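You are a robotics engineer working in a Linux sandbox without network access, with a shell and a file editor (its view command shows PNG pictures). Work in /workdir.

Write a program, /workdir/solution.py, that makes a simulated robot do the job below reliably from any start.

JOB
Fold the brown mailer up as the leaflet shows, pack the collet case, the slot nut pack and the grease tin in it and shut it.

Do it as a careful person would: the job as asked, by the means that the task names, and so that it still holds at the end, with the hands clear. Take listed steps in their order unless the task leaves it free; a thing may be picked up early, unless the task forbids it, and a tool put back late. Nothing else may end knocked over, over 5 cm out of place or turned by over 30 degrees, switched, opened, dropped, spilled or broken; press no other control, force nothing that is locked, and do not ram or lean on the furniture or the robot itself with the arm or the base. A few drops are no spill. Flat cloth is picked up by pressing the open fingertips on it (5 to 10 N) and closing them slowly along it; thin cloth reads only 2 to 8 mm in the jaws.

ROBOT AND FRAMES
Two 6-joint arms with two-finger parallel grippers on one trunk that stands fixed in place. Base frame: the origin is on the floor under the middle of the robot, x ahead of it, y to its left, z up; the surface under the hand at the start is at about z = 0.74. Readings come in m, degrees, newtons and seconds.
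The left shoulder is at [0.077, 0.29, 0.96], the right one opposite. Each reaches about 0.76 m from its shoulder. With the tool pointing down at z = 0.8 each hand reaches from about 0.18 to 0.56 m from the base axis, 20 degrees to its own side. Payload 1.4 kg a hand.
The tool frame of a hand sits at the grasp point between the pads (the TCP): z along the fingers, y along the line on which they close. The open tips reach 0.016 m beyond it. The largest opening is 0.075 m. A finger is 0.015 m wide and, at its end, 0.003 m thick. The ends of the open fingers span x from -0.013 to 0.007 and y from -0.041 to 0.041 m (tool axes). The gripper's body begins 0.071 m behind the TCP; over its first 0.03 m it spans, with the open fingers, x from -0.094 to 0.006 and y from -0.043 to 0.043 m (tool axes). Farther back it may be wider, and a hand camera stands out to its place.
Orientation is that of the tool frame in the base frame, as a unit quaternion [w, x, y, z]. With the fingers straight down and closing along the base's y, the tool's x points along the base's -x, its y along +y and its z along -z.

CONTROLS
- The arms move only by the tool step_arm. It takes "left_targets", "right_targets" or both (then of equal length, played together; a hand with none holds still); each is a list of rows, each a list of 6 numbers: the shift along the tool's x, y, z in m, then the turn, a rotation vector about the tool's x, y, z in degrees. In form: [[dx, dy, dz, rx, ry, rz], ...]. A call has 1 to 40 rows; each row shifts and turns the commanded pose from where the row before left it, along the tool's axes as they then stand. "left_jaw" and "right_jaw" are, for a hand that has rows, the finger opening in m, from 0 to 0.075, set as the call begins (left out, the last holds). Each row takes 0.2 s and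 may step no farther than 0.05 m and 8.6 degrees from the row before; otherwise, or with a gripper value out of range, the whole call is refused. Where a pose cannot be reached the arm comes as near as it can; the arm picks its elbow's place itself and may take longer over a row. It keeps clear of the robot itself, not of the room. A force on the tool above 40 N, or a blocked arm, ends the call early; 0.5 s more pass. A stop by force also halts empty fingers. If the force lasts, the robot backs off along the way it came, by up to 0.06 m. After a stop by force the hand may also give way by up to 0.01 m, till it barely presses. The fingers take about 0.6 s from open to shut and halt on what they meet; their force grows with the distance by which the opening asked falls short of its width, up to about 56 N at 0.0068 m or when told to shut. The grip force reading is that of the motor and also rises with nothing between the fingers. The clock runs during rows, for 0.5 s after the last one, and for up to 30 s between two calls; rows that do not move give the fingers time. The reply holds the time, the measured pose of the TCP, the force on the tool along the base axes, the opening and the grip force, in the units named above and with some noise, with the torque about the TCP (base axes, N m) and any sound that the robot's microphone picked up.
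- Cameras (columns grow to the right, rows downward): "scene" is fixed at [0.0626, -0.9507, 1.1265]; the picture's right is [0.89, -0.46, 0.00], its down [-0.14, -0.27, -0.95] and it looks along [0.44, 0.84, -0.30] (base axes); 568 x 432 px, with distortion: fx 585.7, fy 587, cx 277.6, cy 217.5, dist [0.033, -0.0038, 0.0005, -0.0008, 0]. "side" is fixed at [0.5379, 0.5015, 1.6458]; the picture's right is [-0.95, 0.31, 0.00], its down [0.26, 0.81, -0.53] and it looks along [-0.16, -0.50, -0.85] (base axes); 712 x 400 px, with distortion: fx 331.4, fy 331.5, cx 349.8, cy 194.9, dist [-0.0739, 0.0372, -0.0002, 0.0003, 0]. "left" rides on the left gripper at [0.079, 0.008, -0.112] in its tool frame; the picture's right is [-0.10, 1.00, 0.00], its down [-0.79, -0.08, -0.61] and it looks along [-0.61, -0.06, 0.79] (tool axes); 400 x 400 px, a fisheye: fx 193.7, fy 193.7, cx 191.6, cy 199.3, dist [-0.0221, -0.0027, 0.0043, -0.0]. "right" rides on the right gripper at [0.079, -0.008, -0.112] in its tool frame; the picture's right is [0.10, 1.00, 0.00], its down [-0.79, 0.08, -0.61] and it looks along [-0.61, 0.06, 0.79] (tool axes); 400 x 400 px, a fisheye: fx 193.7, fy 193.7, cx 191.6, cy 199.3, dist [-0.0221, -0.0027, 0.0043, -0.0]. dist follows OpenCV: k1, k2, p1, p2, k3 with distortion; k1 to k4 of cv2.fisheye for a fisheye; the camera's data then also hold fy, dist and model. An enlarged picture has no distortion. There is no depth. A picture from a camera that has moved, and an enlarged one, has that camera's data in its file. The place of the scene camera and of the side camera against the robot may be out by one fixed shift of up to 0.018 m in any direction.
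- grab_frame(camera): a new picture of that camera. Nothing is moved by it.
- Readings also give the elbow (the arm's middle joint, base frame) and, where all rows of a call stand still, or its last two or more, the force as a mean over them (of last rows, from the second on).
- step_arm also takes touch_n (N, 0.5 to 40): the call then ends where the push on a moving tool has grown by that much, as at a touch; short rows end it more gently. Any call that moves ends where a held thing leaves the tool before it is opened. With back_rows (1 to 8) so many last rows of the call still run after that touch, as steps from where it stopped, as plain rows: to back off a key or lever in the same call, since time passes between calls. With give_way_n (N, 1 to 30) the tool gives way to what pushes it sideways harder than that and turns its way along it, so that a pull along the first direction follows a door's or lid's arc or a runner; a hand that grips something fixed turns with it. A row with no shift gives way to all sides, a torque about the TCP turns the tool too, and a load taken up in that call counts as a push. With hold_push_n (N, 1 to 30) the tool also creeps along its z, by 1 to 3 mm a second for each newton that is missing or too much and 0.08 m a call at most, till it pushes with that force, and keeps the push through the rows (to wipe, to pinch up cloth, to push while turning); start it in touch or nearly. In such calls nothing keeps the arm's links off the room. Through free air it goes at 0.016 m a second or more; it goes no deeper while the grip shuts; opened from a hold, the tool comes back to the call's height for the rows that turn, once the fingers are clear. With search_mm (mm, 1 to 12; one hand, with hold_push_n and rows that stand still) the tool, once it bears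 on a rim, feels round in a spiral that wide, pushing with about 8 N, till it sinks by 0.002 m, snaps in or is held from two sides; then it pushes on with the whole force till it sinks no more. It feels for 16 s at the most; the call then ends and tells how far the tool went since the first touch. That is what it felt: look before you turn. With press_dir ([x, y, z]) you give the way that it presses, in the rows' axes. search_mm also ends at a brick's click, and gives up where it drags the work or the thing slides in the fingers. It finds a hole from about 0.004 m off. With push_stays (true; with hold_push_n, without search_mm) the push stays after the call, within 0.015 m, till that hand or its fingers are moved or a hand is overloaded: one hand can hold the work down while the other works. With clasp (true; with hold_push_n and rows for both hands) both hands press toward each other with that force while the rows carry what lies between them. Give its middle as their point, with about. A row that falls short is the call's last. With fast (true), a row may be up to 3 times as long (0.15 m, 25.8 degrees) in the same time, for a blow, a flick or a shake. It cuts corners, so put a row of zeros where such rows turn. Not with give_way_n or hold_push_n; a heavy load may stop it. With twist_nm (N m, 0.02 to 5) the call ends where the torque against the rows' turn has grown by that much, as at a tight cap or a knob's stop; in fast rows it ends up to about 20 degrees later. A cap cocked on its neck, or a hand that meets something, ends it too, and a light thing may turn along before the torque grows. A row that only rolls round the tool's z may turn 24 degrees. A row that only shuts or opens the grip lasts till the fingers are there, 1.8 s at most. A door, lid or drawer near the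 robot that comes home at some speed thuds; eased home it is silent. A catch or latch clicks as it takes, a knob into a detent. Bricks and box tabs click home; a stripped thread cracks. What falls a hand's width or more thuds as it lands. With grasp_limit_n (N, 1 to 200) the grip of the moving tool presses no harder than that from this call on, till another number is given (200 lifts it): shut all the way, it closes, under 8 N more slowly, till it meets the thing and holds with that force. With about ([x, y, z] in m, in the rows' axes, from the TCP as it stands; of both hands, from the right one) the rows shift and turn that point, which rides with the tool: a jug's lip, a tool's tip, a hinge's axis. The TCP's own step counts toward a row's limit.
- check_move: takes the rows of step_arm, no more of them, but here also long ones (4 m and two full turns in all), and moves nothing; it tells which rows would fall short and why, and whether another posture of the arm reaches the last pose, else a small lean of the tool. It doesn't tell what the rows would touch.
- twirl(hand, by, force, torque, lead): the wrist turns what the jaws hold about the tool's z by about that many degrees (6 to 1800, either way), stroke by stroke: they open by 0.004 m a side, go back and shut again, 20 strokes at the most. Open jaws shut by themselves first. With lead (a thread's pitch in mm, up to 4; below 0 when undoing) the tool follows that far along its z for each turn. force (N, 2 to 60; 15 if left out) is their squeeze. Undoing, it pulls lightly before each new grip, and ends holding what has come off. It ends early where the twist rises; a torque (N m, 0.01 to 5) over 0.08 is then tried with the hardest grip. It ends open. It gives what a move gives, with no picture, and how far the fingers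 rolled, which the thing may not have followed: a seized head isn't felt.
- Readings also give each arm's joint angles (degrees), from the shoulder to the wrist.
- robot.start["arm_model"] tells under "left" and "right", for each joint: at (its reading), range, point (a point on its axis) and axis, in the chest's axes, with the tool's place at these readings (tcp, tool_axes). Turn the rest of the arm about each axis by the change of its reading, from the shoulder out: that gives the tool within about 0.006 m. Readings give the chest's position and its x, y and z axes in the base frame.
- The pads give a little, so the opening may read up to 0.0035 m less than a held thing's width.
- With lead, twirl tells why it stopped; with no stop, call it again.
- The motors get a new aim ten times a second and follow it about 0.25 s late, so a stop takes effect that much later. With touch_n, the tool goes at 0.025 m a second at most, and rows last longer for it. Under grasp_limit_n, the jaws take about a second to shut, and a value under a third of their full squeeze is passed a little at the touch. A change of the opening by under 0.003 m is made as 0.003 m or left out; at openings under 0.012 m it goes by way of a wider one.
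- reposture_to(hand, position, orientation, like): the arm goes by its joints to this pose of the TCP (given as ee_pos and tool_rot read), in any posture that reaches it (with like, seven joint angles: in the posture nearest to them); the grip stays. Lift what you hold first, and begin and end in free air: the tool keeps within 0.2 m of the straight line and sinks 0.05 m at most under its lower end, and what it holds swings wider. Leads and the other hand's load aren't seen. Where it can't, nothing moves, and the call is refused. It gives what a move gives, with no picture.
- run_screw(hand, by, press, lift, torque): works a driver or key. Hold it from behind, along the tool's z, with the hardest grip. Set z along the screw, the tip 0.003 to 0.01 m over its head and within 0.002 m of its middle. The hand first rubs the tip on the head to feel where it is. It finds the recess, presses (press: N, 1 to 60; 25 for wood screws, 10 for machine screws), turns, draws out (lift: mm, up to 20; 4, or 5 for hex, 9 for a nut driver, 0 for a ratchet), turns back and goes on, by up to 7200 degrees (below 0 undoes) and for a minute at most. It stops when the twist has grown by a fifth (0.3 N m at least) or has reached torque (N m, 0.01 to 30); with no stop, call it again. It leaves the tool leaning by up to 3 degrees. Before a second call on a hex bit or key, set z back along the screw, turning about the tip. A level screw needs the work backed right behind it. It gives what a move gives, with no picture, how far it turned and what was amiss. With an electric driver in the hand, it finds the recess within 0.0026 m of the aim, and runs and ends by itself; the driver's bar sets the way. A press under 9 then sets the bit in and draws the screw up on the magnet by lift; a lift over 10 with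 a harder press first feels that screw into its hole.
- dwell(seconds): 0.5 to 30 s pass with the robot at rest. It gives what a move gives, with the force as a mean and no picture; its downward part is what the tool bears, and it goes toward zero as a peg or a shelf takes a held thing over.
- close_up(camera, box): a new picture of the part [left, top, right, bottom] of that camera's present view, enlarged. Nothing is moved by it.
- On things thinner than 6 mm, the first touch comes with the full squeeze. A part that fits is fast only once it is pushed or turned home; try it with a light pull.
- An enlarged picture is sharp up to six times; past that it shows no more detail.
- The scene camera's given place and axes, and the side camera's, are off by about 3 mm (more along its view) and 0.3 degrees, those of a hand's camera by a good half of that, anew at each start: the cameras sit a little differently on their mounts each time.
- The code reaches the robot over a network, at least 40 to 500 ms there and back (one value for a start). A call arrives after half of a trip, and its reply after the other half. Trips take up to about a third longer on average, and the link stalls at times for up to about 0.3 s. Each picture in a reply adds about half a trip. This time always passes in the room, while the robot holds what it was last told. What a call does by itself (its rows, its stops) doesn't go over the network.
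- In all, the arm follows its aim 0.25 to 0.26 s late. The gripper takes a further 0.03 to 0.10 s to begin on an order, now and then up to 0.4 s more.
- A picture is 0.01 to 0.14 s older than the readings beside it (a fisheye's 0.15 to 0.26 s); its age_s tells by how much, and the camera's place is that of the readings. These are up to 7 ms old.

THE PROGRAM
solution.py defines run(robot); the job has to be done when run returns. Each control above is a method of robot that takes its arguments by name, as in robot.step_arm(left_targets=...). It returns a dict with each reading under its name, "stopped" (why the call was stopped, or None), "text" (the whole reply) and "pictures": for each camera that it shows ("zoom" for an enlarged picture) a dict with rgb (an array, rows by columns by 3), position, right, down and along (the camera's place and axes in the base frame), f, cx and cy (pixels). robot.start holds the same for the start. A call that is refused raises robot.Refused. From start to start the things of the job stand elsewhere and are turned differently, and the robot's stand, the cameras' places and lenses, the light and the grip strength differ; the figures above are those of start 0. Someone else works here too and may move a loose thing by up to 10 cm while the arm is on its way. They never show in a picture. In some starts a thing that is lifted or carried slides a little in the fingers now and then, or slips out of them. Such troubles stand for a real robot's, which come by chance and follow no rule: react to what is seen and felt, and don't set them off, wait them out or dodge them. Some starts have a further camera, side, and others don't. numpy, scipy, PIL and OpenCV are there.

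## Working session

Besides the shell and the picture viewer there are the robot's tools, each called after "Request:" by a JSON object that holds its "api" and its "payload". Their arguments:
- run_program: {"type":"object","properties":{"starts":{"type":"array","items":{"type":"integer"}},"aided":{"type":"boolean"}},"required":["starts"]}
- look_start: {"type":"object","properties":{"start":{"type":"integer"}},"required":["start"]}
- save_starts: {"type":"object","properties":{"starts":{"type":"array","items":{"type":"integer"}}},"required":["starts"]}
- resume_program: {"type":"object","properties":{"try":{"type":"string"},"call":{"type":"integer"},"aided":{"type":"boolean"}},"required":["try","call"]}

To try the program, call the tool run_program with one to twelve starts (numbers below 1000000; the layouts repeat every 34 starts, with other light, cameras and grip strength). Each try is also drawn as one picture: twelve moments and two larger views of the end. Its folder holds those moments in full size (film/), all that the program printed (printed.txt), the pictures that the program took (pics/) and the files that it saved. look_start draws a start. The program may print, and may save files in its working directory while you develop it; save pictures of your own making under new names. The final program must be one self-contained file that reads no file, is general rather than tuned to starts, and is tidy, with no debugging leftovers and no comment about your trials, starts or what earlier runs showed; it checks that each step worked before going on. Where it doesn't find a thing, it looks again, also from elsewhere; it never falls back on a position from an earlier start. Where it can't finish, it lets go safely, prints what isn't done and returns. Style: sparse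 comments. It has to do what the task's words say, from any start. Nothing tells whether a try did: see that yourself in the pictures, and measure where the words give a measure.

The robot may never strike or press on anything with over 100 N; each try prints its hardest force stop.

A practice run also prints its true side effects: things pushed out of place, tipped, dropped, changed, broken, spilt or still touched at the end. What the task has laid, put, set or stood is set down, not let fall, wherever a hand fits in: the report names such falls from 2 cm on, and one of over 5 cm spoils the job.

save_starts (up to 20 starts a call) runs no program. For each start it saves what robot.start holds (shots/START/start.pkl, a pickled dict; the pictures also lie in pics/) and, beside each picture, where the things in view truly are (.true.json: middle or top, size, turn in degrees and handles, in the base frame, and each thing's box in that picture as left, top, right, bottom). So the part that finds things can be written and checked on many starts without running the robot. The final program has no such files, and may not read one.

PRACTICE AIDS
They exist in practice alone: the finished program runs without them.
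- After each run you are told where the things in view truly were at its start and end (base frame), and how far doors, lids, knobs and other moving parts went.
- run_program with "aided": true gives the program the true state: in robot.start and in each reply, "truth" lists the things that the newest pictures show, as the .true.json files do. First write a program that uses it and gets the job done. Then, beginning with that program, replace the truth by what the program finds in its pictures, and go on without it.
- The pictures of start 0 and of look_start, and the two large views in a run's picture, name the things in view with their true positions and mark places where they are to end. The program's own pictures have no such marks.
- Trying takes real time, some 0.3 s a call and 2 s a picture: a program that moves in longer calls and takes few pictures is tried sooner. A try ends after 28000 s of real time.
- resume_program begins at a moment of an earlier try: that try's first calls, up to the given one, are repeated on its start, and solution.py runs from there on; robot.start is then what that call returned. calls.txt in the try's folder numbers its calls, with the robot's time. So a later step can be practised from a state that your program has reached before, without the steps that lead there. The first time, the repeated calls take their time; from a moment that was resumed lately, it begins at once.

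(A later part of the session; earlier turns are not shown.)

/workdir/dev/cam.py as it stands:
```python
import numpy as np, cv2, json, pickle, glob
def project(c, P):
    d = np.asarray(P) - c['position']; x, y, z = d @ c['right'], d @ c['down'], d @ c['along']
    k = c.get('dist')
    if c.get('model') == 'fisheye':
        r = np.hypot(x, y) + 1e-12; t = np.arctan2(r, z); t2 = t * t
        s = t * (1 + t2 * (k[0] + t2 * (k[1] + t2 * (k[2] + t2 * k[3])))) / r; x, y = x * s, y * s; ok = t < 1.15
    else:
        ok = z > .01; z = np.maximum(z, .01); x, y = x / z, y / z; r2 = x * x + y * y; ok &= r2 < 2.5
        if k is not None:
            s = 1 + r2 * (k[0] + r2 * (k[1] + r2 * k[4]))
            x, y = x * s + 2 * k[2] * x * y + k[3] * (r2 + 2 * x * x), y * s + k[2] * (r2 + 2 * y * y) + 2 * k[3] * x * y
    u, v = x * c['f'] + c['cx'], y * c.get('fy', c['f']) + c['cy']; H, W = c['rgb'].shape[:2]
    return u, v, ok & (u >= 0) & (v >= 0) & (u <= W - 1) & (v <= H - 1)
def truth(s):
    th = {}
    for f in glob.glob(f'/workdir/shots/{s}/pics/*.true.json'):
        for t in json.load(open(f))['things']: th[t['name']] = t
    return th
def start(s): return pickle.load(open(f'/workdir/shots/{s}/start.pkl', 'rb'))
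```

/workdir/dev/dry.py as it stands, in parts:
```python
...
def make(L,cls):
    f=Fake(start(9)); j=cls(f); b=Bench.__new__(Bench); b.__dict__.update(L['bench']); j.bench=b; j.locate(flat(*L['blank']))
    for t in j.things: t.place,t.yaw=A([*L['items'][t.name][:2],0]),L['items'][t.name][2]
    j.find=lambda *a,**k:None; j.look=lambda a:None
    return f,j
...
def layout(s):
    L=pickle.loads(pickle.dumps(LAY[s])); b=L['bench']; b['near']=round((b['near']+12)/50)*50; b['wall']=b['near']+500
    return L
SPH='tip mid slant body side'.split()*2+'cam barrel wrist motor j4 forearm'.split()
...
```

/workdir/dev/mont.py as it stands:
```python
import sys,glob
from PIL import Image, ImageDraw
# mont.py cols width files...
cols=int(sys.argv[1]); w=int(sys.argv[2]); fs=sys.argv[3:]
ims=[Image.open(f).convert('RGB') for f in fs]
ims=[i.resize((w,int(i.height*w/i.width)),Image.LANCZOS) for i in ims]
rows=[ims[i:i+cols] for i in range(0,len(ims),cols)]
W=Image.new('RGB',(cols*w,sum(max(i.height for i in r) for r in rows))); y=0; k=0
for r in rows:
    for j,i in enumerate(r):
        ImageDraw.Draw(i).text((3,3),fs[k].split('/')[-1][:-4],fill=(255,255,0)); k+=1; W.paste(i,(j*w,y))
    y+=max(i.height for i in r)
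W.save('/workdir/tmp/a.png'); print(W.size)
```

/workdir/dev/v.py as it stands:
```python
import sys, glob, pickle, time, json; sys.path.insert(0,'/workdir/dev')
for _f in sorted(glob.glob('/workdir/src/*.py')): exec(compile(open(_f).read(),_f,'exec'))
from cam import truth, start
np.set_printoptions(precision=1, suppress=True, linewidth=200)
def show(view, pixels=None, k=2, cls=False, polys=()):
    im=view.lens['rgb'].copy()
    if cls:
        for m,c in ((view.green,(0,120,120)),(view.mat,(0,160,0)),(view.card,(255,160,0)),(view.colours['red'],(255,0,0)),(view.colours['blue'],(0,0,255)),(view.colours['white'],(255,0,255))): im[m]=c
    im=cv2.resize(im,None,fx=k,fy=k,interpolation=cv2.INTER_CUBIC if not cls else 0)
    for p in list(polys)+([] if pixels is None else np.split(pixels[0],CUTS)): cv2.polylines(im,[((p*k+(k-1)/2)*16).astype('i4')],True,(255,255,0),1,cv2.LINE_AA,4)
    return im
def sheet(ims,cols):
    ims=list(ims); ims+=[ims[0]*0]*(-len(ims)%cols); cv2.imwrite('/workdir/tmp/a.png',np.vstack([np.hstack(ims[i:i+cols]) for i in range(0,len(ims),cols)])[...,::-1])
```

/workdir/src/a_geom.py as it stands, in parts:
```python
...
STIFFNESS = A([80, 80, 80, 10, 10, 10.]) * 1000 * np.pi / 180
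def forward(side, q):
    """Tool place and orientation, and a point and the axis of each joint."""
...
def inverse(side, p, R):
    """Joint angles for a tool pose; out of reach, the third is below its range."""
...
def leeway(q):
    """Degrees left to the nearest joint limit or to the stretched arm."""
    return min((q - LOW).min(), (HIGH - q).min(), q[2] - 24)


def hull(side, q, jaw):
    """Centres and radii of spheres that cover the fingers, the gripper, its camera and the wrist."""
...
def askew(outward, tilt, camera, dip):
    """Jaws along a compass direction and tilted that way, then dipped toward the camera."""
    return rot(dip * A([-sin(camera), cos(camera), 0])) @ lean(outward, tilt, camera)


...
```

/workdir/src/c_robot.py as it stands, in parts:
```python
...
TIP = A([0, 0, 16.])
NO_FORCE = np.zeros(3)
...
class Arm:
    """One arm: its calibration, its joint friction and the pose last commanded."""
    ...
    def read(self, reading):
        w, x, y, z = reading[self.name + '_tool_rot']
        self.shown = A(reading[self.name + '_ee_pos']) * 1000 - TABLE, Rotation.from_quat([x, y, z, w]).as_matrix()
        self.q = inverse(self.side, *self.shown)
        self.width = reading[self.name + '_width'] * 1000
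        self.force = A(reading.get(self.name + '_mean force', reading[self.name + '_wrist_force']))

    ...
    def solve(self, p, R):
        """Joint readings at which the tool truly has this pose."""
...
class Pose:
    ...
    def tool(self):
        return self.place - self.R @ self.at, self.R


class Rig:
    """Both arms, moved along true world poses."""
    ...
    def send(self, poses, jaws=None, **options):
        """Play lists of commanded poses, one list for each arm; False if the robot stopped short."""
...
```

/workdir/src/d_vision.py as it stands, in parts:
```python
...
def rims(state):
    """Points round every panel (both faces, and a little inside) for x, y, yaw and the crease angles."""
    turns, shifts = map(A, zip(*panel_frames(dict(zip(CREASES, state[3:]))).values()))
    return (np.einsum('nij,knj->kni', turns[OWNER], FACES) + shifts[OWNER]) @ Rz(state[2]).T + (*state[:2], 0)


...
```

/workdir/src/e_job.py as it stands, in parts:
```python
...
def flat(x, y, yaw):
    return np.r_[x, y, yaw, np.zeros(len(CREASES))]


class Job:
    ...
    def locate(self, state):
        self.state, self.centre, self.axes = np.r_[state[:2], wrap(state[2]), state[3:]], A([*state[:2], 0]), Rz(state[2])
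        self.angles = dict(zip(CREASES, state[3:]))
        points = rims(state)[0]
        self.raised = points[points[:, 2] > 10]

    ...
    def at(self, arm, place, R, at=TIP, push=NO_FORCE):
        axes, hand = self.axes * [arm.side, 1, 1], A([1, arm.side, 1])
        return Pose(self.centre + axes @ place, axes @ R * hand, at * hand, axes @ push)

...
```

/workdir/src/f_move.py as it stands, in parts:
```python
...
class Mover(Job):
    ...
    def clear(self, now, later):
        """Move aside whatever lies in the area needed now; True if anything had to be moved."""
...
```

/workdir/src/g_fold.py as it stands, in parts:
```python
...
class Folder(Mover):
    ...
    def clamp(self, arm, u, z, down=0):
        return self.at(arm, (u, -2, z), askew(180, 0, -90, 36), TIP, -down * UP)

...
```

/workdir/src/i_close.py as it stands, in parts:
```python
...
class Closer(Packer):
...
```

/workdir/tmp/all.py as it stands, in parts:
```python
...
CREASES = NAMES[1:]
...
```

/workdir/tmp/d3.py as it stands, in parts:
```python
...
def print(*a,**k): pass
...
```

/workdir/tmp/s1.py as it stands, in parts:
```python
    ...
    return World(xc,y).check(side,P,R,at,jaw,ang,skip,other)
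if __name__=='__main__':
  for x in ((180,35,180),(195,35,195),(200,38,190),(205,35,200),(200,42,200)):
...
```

View /workdir/runs/074_start8/film.png

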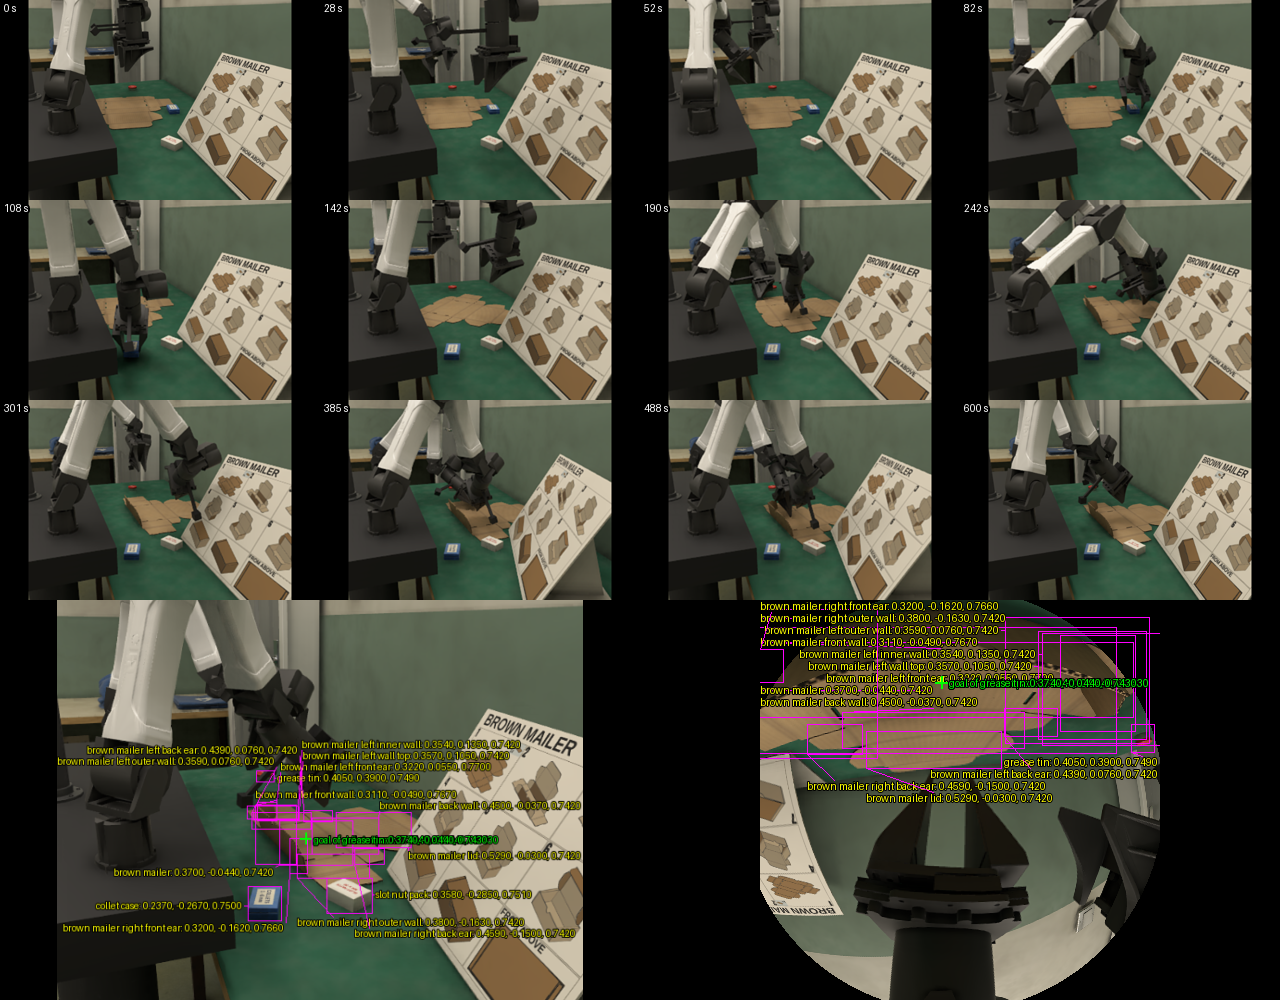

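```bash
cd /workdir && python3 dev/mont.py 2 640 runs/074_start8/film/07*.png runs/074_start8/film/09*.png runs/074_start8/film/10*.png runs/074_start8/film/11*.png; cat runs/074_start8/printed.txt; cat dev/dry.py tmp/d2.py
```

```text
(1280, 800)
[265] press (57, 20) at [-33 -26  37] F [1 1 0] w0.0 | 370,-44 y-85.0 t0 
FAILED Trouble('the tabs of a side wall do not go into their slots') [('fold_sides', 1397), ('roll_side', 1355), ('lock_side', 1330)]
[268]  | 370,-44 y-85.0 t0 

exec(open('/workdir/dev/v.py').read())
LAY=pickle.load(open('/workdir/tmp/layouts.pkl','rb'))
def tell(*a,**k): pass
snap=where=tell
class Fake:
    class Refused(Exception): pass
    def __init__(s,st):
        s.start=st; s.P={}; s.w={'left':75.,'right':75.}; s.n=0; s.log=[]; s.job=None; s.tag=''; s.held={}
        for h in s.w:
            w,x,y,z=st[h+'_tool_rot']; s.P[h]=(A(st[h+'_ee_pos'])*1000-TABLE,Rotation.from_quat([x,y,z,w]).as_matrix())
    def reply(s):
        r=dict(stopped=None,text='heard: click, click'); s.n+=1
        for h,(p,R) in s.P.items():
            x,y,z,w=Rotation.from_matrix(R).as_quat(); r.update({h+'_tool_rot':[w,x,y,z],h+'_ee_pos':(p+TABLE)/1000,h+'_width':s.w[h]/1000,h+'_wrist_force':[0,0,0],h+'_gripper_force':0})
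        return r
    def step_arm(s,**k):
        for h,sd in (('left',1),('right',-1)):
            if h+'_jaw' in k:
                j=k[h+'_jaw']*1000; s.w[h]=next((t for t in (44,42,38) if abs(j-(t-4.5))<.01),max(j,2.2))
            for row in k.get(h+'_targets',[]):
                p,R=s.P[h]; s.P[h]=p+R@A(row[:3])*1000,R@rot(row[3:]); s.log.append((s.tag,sd,inverse(sd,*s.P[h]),s.w[h]))
        return s.reply()
    def dwell(s,**k): return s.reply()
Arm.row=lambda s,q,at=TIP,push=NO_FORCE:(setattr(s,'goal',q),setattr(s,'push',push),forward(s.side,q)[:2])[2]
true_pose=lambda side,q,way,fix: forward(side,q)[:2]
def make(L,cls):
    f=Fake(start(9)); j=cls(f); b=Bench.__new__(Bench); b.__dict__.update(L['bench']); j.bench=b; j.locate(flat(*L['blank']))
    for t in j.things: t.place,t.yaw=A([*L['items'][t.name][:2],0]),L['items'][t.name][2]
    j.find=lambda *a,**k:None; j.look=lambda a:None
    return f,j
fit_mailer=lambda views,guess,spread,before:(guess,0)
def report(f,j,n=3):
    worst={}
    for tag,sd,q,w in f.log:
        c,r=hull(sd,q,w); x,_,z=c[:-4].T
        for k,v in (('leaf',(j.bench.off_leaflet(c)-r).min()),('wall',(j.bench.wall-c[:,0]-r).min()),('plate',(np.hypot(np.maximum(x-150,0),np.maximum(abs(z-130)-35,0))-r[:-4]).min()),('joint',2*leeway(q)+8)):
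            key=f'{tag}:{k}{"RL"[sd>0]}'; worst[key]=min(worst.get(key,999),v)
    return ' '.join(f'{k}={v:.0f}' for k,v in sorted(worst.items(),key=lambda i:i[1])[:n] if v<(16 if 'plate' in k else 8))
def layout(s):
    L=pickle.loads(pickle.dumps(LAY[s])); b=L['bench']; b['near']=round((b['near']+12)/50)*50; b['wall']=b['near']+500
    return L
SPH='tip mid slant body side'.split()*2+'cam barrel wrist motor j4 forearm'.split()
def detail(f,j,kind,lim=5):
    last=None
    for tag,sd,q,w in f.log:
        c,r=hull(sd,q,w); x,_,z=c.T
        g={'leaf':j.bench.off_leaflet(c)-r,'wall':j.bench.wall-x-r,'plate':np.r_[(np.hypot(np.maximum(x-150,0),np.maximum(abs(z-130)-35,0))-r)[:-4],[99]*4]}[kind]
        if g.min()<lim:
            p,R=forward(sd,q)[:2]; tip=(p+R@TIP-j.centre)@j.axes; k=g.argmin()
            if last is None or np.linalg.norm(tip-last)>25: print0(tag,'RL'[sd>0],'tip',tip.round(),'z',(R[:,2]@j.axes*100).round(),SPH[k],((c[k]-j.centre)@j.axes).round(),{SPH[i]:round(g[i]) for i in np.flatnonzero(g<lim)}); last=tip
exec(open('/workdir/dev/dry.py').read())
print0=print
def print(*a,**k): pass
Rig.settle=lambda *a,**k:None
for s in map(int,sys.argv[1:]):
    f,j=make(layout(s),Closer); ev=[]; t=time.time()
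    def wrapf(name):
        g=getattr(j,name)
        def h(*a,**k):
            old=f.tag; f.tag=name+''.join(x for x in a if isinstance(x,str))
            try: return g(*a,**k)
            except Trouble as e: ev.append(f'TROUBLE {f.tag} {e}')
            finally: f.tag=old
        setattr(j,name,h)
    for n in 'raise_front raise_back hold_base fold_ear erect lift_side roll_side stow tuck_wings tuck_flap inspect square_up carry_box'.split(): wrapf(n)
    j.travel({a:j.rest(a) for a in j.arms}); j.arrange(); f.log=[]
    j.fold_front(); j.fold_back(); j.fold_ears(); j.fold_sides(); j.pack(); j.shut()
    print0(s,*ev,j.state[:2].round(),j.bench.near,j.bench.corner[:2].round(),report(f,j,4),f'n{f.n} {time.time()-t:.0f}s',flush=True)
```

View /workdir/tmp/a.png

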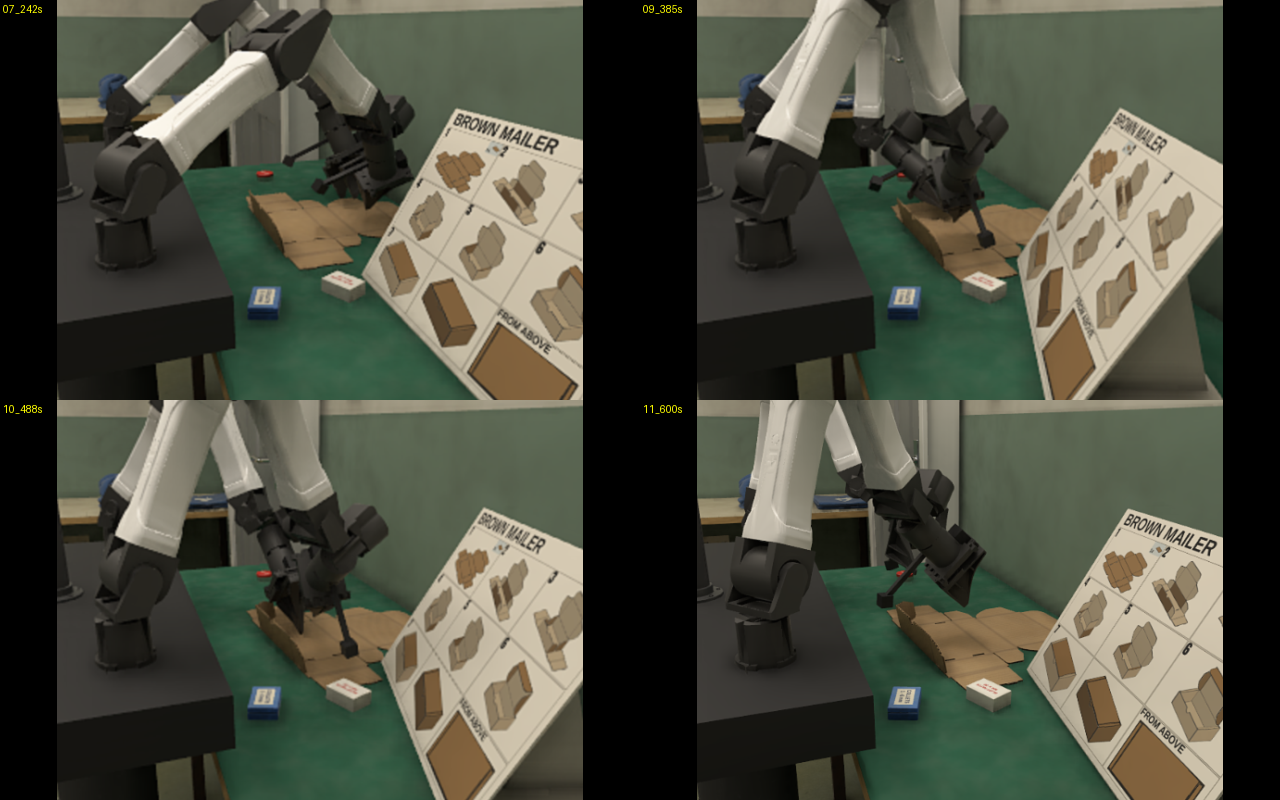

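```bash
cd /workdir && cat tmp/d3.py dev/v.py; python3 - <<'E'
import pickle,numpy as np
L=pickle.load(open('tmp/layouts.pkl','rb'))
for s in range(34):
    b=L[s]['bench']; print(s,int(round((b['near']+12)/50)*50),'left',int(b['left']),'leaf',b['corner'][:2].round().astype(int),round(np.degrees(np.arctan2(b['axes'][1,0],b['axes'][0,0]))),'blank',np.round(L[s]['blank']).astype(int), end=' | ' if s%2==0 else '\n')
E
```

```text
exec(open('/workdir/dev/dry.py').read())
print0=print
def print(*a,**k): pass
Rig.settle=lambda *a,**k:None
for s in map(int,sys.argv[1:]):
    f,j=make(layout(s),Closer); ev=[]; t=time.time()
    def wrapf(name):
        g=getattr(j,name)
        def h(*a,**k):
            old=f.tag; f.tag=name+''.join(x for x in a if isinstance(x,str))
            try: return g(*a,**k)
            except Trouble as e: ev.append(f'TROUBLE {f.tag} {e}')
            finally: f.tag=old
        setattr(j,name,h)
    for n in 'raise_front raise_back hold_base fold_ear erect lift_side roll_side stow tuck_wings tuck_flap inspect'.split(): wrapf(n)
    j.travel({a:j.rest(a) for a in j.arms}); j.arrange(); f.log=[]
    j.fold_front(); j.fold_back(); j.fold_ears(); j.fold_sides(); j.pack(); j.shut()
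    print0(s,*ev,report(f,j,8)); detail(f,j,"leaf",8); detail(f,j,"wall",8); s==1 and detail(f,j,"plate",9)
import sys, glob, pickle, time, json; sys.path.insert(0,'/workdir/dev')
for _f in sorted(glob.glob('/workdir/src/*.py')): exec(compile(open(_f).read(),_f,'exec'))
from cam import truth, start
np.set_printoptions(precision=1, suppress=True, linewidth=200)
def show(view, pixels=None, k=2, cls=False, polys=()):
    im=view.lens['rgb'].copy()
    if cls:
        for m,c in ((view.green,(0,120,120)),(view.mat,(0,160,0)),(view.card,(255,160,0)),(view.colours['red'],(255,0,0)),(view.colours['blue'],(0,0,255)),(view.colours['white'],(255,0,255))): im[m]=c
    im=cv2.resize(im,None,fx=k,fy=k,interpolation=cv2.INTER_CUBIC if not cls else 0)
    for p in list(polys)+([] if pixels is None else np.split(pixels[0],CUTS)): cv2.polylines(im,[((p*k+(k-1)/2)*16).astype('i4')],True,(255,255,0),1,cv2.LINE_AA,4)
    return im
def sheet(ims,cols):
    ims=list(ims); ims+=[ims[0]*0]*(-len(ims)%cols); cv2.imwrite('/workdir/tmp/a.png',np.vstack([np.hstack(ims[i:i+cols]) for i in range(0,len(ims),cols)])[...,::-1])
0 300 left 500 leaf [ 522 -189] -8 blank [486  77  42] | 1 150 left 385 leaf [ 374 -330] 0 blank [347 -20 -66]
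2 150 left 410 leaf [ 413 -309] -4 blank [ 283  -72 -112] | 3 300 left 350 leaf [ 539 -288] 2 blank [487 -63 -45]
4 150 left 445 leaf [ 405 -279] 0 blank [405  30  28] | 5 200 left 540 leaf [ 456 -147] -6 blank [312 102 -85]
6 150 left 305 leaf [ 422 -375] 1 blank [261 -83 -70] | 7 150 left 500 leaf [ 436 -231] 0 blank [259 145 -93]
8 150 left 540 leaf [ 402 -189] 1 blank [318 165 171] | 9 250 left 475 leaf [ 515 -210] -2 blank [358   8 -91]
10 200 left 490 leaf [ 495 -180] -12 blank [462 123  64] | 11 300 left 365 leaf [ 550 -291] -6 blank [483 -13   4]
12 300 left 440 leaf [ 562 -282] 0 blank [456  70 -55] | 13 200 left 490 leaf [ 468 -243] -1 blank [ 420  181 -179]
14 300 left 470 leaf [ 533 -258] 0 blank [ 471   86 -106] | 15 250 left 475 leaf [ 589 -366] 0 blank [421 -93  23]
16 250 left 483 leaf [ 597 -258] -8 blank [ 466   47 -156] | 17 200 left 470 leaf [ 474 -246] -4 blank [412 118 -18]
18 250 left 533 leaf [ 486 -168] 0 blank [ 427  100 -114] | 19 200 left 335 leaf [ 458 -354] -2 blank [385 -59 -74]
20 200 left 350 leaf [ 506 -381] -2 blank [ 394 -172  -45] | 21 300 left 445 leaf [ 549 -216] 0 blank [ 497   42 -106]
22 200 left 490 leaf [508 -84] -20 blank [352  64 -93] | 23 300 left 515 leaf [ 567 -192] -4 blank [562  44 112]
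24 300 left 520 leaf [ 554 -219] 2 blank [498  36 -31] | 25 150 left 360 leaf [ 404 -267] -8 blank [367 -35 -25]
26 250 left 500 leaf [ 539 -216] -4 blank [ 385   98 -134] | 27 200 left 560 leaf [ 500 -180] -3 blank [358 118 -72]
28 200 left 550 leaf [ 466 -162] -2 blank [368 208  56] | 29 250 left 425 leaf [ 522 -318] 1 blank [ 377    4 -114]
30 300 left 450 leaf [ 594 -246] -5 blank [414 -24 -75] | 31 200 left 555 leaf [ 454 -156] -2 blank [413 152   2]
32 150 left 460 leaf [ 480 -360] 4 blank [420  22 -68] | 33 200 left 495 leaf [ 532 -288] 6 blank [423 100 -17]
```

```bash
cd /workdir && cat > tmp/d4.py <<'E'
exec(open('/workdir/dev/dry.py').read())
print0=print
def print(*a,**k): pass
Rig.settle=lambda *a,**k:None
LOG=[]
def row(s,q,at=TIP,push=NO_FORCE):
    s.goal,s.push=q,push; p,R,points,axes=forward(s.side,q); load=np.cross(axes,p+R@at-points)@push/STIFFNESS
    LOG.append((F.tag,s.side,q,q+load)); return p,R
Arm.row=row
Job.travel=lambda s,goals,jaws=None,rest=1: s.rig.swing(goals,jaws,rest)
def swing(s,goals,jaws=None,rest=1):
    return s.send({a:[a.row(a.solve(*g.tool()))] for a,g in goals.items()},jaws)
Rig.swing=swing
Mover.square_up=lambda *a:None; Folder.carry_box=lambda *a:None
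def insp(s,changed=None,arms=None):
    st=s.state.copy()
    for n,(a,_) in (changed or {}).items(): st[3+CREASES.index(n)]=a
    s.locate(st)
Job.inspect=insp
def go(x,y,yaw,stages):
    global F
    L=layout(15); L['blank']=(x,y,yaw); F,j=make(L,Closer); LOG.clear(); out={}
    def wrapf(name):
        g=getattr(j,name)
        def h(*a,**k):
            old=F.tag; F.tag=name+''.join(x for x in a if isinstance(x,str))
            try: return g(*a,**k)
            except Trouble as e:
                if 'reach' in str(e): LOG.append((F.tag,1,np.zeros(6),np.zeros(6)))
            finally: F.tag=old
        setattr(j,name,h)
    for n in 'raise_front raise_back hold_base fold_ear erect lift_side roll_side lock_side tuck_wings tuck_flap'.split(): wrapf(n)
    for k in stages:
        if k=='shut': j.angles['back']=89
        getattr(j,k)()
    for tag,sd,q,qc in LOG:
        c,r=hull(sd,qc,40); xx,_,z=c[:-4].T
        for k,v in (('plate',(np.hypot(np.maximum(xx-150,0),np.maximum(abs(z-130)-35,0))-r[:-4]).min()),('joint',min(leeway(q),leeway(qc)+1))):
            key=(tag,k,'RL'[sd>0]); out[key]=min(out.get(key,999),v)
    return out,j
if __name__=='__main__':
  for y in (-10,30,70,110,150):
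    for x in (345,360,375,390,410):
        out,j=go(x,y,-90,'fold_front fold_back fold_ears fold_sides shut'.split())
        print0(x,y,' '.join(f'{t[:10]}{s}:{k[0]}{v:.0f}' for (t,k,s),v in out.items() if v<(12 if k=='plate' else 2)))
E
time python3 tmp/d4.py
```

```text
345 -10 raise_fronL:p-5 raise_backL:j-24 fold_earbaL:p11 fold_earbaR:p11 roll_sideR:p2 roll_sideL:p7 lock_sideR:p2 lock_sideL:p4 tuck_wingsL:p-26 tuck_wingsR:p-26 tuck_flapL:p-22
360 -10 raise_fronL:p10 raise_backL:j-2 tuck_wingsL:p-12 tuck_wingsR:p-12 tuck_flapL:p-17
375 -10 tuck_wingsL:p3 tuck_wingsR:p3 tuck_flapL:p-2
390 -10 
410 -10 raise_fronL:j1
345 30 raise_fronL:p-5 raise_backL:j1 fold_earbaL:p11 fold_earbaR:p11 roll_sideR:p5 roll_sideL:p6 lock_sideR:p5 lock_sideL:p1 tuck_wingsL:p-26 tuck_wingsR:p-26 tuck_flapL:p-22
360 30 raise_fronL:p10 lock_sideL:p12 tuck_wingsL:p-12 tuck_wingsR:p-12 tuck_flapL:p-17
375 30 tuck_wingsL:p3 tuck_wingsR:p3 tuck_flapL:p-2
390 30 
410 30 raise_fronL:j-1
345 70 raise_fronL:p-5 fold_earbaL:p11 fold_earbaR:p11 roll_sideR:p8 roll_sideL:p5 lock_sideR:p8 lock_sideL:p-3 tuck_wingsL:p-26 tuck_wingsL:j1 tuck_wingsR:p-26 tuck_flapL:p-22
360 70 raise_fronL:p10 lock_sideL:p8 tuck_wingsL:p-12 tuck_wingsR:p-12 tuck_flapL:p-17
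375 70 tuck_wingsL:p3 tuck_wingsR:p3 tuck_flapL:p-2
390 70 raise_fronL:j2
410 70 raise_fronL:j-3
345 110 raise_fronL:p-5 raise_backL:j-24 fold_earbaL:p11 fold_earbaR:p11 roll_sideR:p8 roll_sideL:p4 lock_sideR:p11 lock_sideL:p-5 tuck_wingsL:p4 tuck_wingsL:j-24 tuck_flapL:p-22 tuck_flapL:j-4
360 110 raise_fronL:p10 raise_backL:j-24 lock_sideL:p6 tuck_wingsL:j-24 tuck_flapL:p-17 tuck_flapL:j-1
375 110 raise_backL:j-24 tuck_wingsL:j-24 tuck_flapL:p-2 tuck_flapL:j1
390 110 raise_fronL:j-1 raise_backL:j-24 tuck_wingsL:j-24
410 110 raise_fronL:j-24 raise_backL:j-24 tuck_wingsL:j-1 tuck_flapR:j0
345 150 raise_fronL:p-5 raise_backL:j-24 fold_earbaL:p11 fold_earbaR:p11 roll_sideR:p9 roll_sideL:p3 roll_sideL:j-3 lock_sideL:p-8 tuck_wingsL:p3 tuck_wingsL:j-24 tuck_flapL:p-3 tuck_flapL:j-24
360 150 raise_fronL:p10 raise_backL:j-24 roll_sideL:j-1 lock_sideL:p3 tuck_wingsL:j-24 tuck_flapL:p-17 tuck_flapL:j-4
375 150 raise_fronL:j-1 raise_backL:j-24 roll_sideL:j2 tuck_wingsL:j-24 tuck_flapL:p-2 tuck_flapL:j-3
390 150 raise_fronL:j-24 raise_backL:j-24 tuck_wingsL:j-24 tuck_flapL:j-24
410 150 raise_fronL:j-24 raise_backR:j-4 raise_backL:j-24 tuck_wingsL:j-24 tuck_flapL:j-24 tuck_flapR:j-0
real	0m24.488s
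user	0m24.210s
sys	0m0.262s
```

```bash
cd /workdir && cat > tmp/d5.py <<'E'
src=open('/workdir/tmp/d4.py').read().split("if __name__")[0]; exec(src)
for name,(x,y),stages in (('walls',(382,60),'fold_front fold_back'),('ears',(370,90),'fold_ears'),('sides',(370,90),'fold_sides'),('shut',(392,50),'shut')):
    out,j=go(x,y,-90,stages.split()); P=[]
    for tag,sd,q,qc in LOG:
        if not q.any(): continue
        c,r=hull(sd,q,{'fold_earback':0,'fold_earfront':0,'hold_base':0,'raise_front':0,'raise_back':0,'tuck_flap':0}.get(tag,45)); c=c-(x,y,0)
        for k in range(len(r)): P.append((c[k,0]-.73*c[k,2]+r[k]/.81,-c[k,1]+r[k],tag+'RL'[sd>0],SPH[k],c[k].round(),r[k]))
    P.sort(key=lambda p:-p[0]); best=0; print0(name)
    for p in P:
        if p[1]>best+14 and p[0]>-40: best=p[1]; print0('  ',round(p[0]),round(p[1]),*p[2:])
E
python3 tmp/d5.py
```

```text
walls
   167 57 raise_backR tip [165. -49.  10.] 8.0
   166 148 raise_backR body [ 202. -126.   86.] 22.0
   49 166 raise_backR wrist [ 122. -124.  170.] 42.0
   -5 200 raise_frontR cam [  10. -174.   66.] 26.0
   -25 225 raise_backR cam [ -22. -199.   47.] 26.0
ears
   72 176 fold_earbackR tip [  74. -168.   17.] 8.0
   71 296 fold_earbackR body [  85. -274.   58.] 22.0
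   -32 312 fold_earfrontR cam [  -4. -286.   82.] 26.0
sides
   36 196 lift_sideR body [  81. -174.   99.] 22.0
   36 262 lift_sideR body [  72. -240.   87.] 22.0
   30 326 lift_sideR body [  37. -304.   47.] 22.0
   20 348 roll_sideR body [  22. -326.   41.] 22.0
shut
   5 200 tuck_flapR body [  23. -178.   62.] 22.0
   3 215 tuck_wingsR body [  23. -193.   65.] 22.0
   2 230 tuck_wingsR body [  23. -208.   66.] 22.0
   -2 250 tuck_flapR body [  23. -228.   72.] 22.0
   -22 264 tuck_flapR cam [  71. -238.  171.] 26.0
   -23 287 tuck_flapR cam [  72. -261.  173.] 26.0
   -23 309 tuck_flapR cam [  73. -283.  176.] 26.0
```

```bash
cd /workdir && cat > tmp/q1.py <<'E'
exec(open('/workdir/dev/v.py').read())
def tell(*a,**k): pass
class R_: start=start(9)
for f in sorted(glob.glob('runs/07[2-4]*/state_s.pkl')):
    d=pickle.load(open(f,'rb')); j=Closer(R_); 
    for o,v in zip(j.arms,d['arms']): o.__dict__.update(v)
    j.locate(flat(344,28,-90)); out=[]
    for a in j.arms:
        P=j.clamp(a,-89,15,11); q=a.solve(*P.tool()); q0=inverse(a.side,*P.tool()); a.goal=q; qc=inverse(a.side,*a.row(q,P.at,P.push))
        cam=lambda q: hull(a.side,q,9)[0][10]
        out.append(f'{a.name} cam true {cam(q0).round()} nominal-true {(cam(q)-cam(q0)).round()} cmd-true {(cam(qc)-cam(q0)).round()}')
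    print(f[5:16],*out)
    for a in j.arms: print('     ',a.fix[:6],a.fix[6:9],a.fix[9:12],a.fix[12:15],a.fix[15:])
E
python3 tmp/q1.py
```

```text
072_start0/ left cam true [195. 125.  79.] nominal-true [-0. 15.  2.] cmd-true [-22.  31.   2.] right cam true [195. -69.  79.] nominal-true [-4. 14.  6.] cmd-true [-30. -17.  -1.]
      [ 2.4  0.4 -0.8 -4.5  0.4 -0.2] [-3.3  0.3  3. ] [ 0.5 -0.7 -0.1] [-1.3  2.3  2. ] [ 0.1 -0.3 -0.1]
      [-2.   0.1  0.2  1.9  1.3 -0.4] [ 3.2 -0.1 -0. ] [-0.3 -1.1  0.2] [-0.9 -1.5 -0.2] [-0.3 -0.1  0.1]
072_start8/ left cam true [195. 125.  79.] nominal-true [2. 9. 3.] cmd-true [-23.  28.  -1.] right cam true [195. -69.  79.] nominal-true [-1. -4.  4.] cmd-true [-23. -27.   0.]
      [ 1.4 -0.2  0.5 -3.4  2.7  1. ] [-1.1 -1.3  6.2] [-0.2 -1.1  0.2] [ 1.6 -0.1 -0.5] [-0.1 -0.1  0. ]
      [-0.1  0.1 -0.  -1.3  1.1  0.8] [1.  1.2 2.5] [-0.2 -0.9 -0.2] [-0.  1.  2.] [-0.1 -0.2 -0. ]
073_start9/ left cam true [195. 125.  79.] nominal-true [6. 2. 4.] cmd-true [-18.  22.   3.] right cam true [195. -69.  79.] nominal-true [6. 7. 4.] cmd-true [-16. -16.  -2.]
      [ 0.2 -0.   0.5 -0.1  0.9  1.7] [ 0.4 -1.2  2. ] [-0.1 -0.8  0.2] [ 0.7 -0.2 -1.5] [-0.2 -0.1 -0. ]
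      [ 0.7  0.3  0.3 -0.5  1.4 -3.5] [-0.3  1.2  4.1] [-0.  -0.8 -0.2] [ 0.4  1.9 -0.5] [-0.2  0.1 -0.1]
074_start1/ left cam true [195. 125.  79.] nominal-true [ 6. -6.  4.] cmd-true [-19.  15.   2.] right cam true [195. -69.  79.] nominal-true [ 5. -2.  1.] cmd-true [-19. -25.  -4.]
      [-0.2  0.2  0.2  0.4  0.1 -0.8] [0.  0.3 2.5] [-0.1 -1.  -0. ] [ 1.1  1.8 -0.2] [-0.3 -0.  -0.1]
      [-0.2 -0.1  0.1  0.3 -1.3  2.1] [-0.  -0.3  0.1] [-0.1 -0.3  0. ] [-1.   1.7 -0.6] [ 0.2 -0.3 -0. ]
074_start23 left cam true [195. 125.  79.] nominal-true [  4. -13.   2.] cmd-true [-23.  10.  -1.] right cam true [195. -69.  79.] nominal-true [ 4. -3.  1.] cmd-true [-21. -29.  -5.]
      [-1.1 -0.2 -0.1  1.8 -1.4 -2.6] [ 0.7  0.8 -2.2] [ 0.1 -0.2 -0. ] [-0.5 -1.6  0.4] [-0.   0.1  0.1]
      [-0.1 -0.2 -0.  -0.7 -1.9  1.3] [-0.7 -0.8 -0.4] [-0.2 -0.2  0. ] [ 1.6 -0.9 -1.9] [ 0.  -0.2  0. ]
074_start8/ left cam true [195. 125.  79.] nominal-true [2. 9. 3.] cmd-true [-23.  28.  -2.] right cam true [195. -69.  79.] nominal-true [-1. -4.  4.] cmd-true [-22. -27.  -0.]
      [ 1.4 -0.1  0.4 -3.3  2.7  1. ] [-1.2 -1.3  6.3] [-0.2 -1.2  0.2] [ 1.3 -0.2 -0.5] [-0.1 -0.   0. ]
      [-0.2  0.1 -0.  -1.4  1.1  0.9] [1.  1.2 2.8] [-0.2 -0.9 -0.2] [0.  1.  1.9] [-0.1 -0.1 -0. ]
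```

```bash
cd /workdir && cat > tmp/q2.py <<'E'
exec(open('/workdir/dev/dry.py').read())
f,j=make(layout(15),Closer); st=flat(366,80,-92); st[3+CREASES.index('back')]=89; j.locate(st); P=rims(st)[0]; P=P[P[:,2]>60]
# fill lid faces
for a in j.arms:
  for dip,v in ((36,-2),(32,0),(29,1),(25,0)):
    o=[]
    for z in (14,57,72):
        pose=j.at(a,(-89,v,z),askew(180,0,-90,dip)); q=inverse(a.side,*pose.tool()); c,r=hull(a.side,q,20)
        g=np.linalg.norm(c[:,None]-P,axis=2).min(1)-r; k=np.argsort(g)[:2]; o.append(' '.join(f'{SPH[i]}{g[i]:.0f}' for i in k))
    print(a.name,dip,v,o,q.round())
E
python3 tmp/q2.py
```

```text
left 36 -2 ['body14 body23', 'body16 body25', 'body21 slant34'] [ 29.   6. 142.  -1. 105.  22.]
left 32 0 ['body5 body16', 'body6 body16', 'body13 body27'] [ 27.   8. 137.   5. 103.  22.]
left 29 1 ['body-2 motor10', 'body-1 body11', 'body7 body23'] [ 26.   9. 134.  10. 102.  22.]
left 25 0 ['body-9 motor-2', 'body-8 body5', 'body1 body18'] [ 26.  12. 130.  15. 100.  22.]
right 36 -2 ['body14 body23', 'body16 body25', 'body21 slant34'] [ 52.  26. 112.  18. 118.  48.]
right 32 0 ['body5 body16', 'body6 body16', 'body13 body27'] [ 50.  27. 109.  23. 115.  48.]
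right 29 1 ['body-2 body12', 'body-1 body11', 'body7 body23'] [ 49.  29. 106.  26. 112.  47.]
right 25 0 ['body-9 body8', 'body-8 body5', 'body1 body18'] [ 48.  30. 102.  31. 109.  47.]
```

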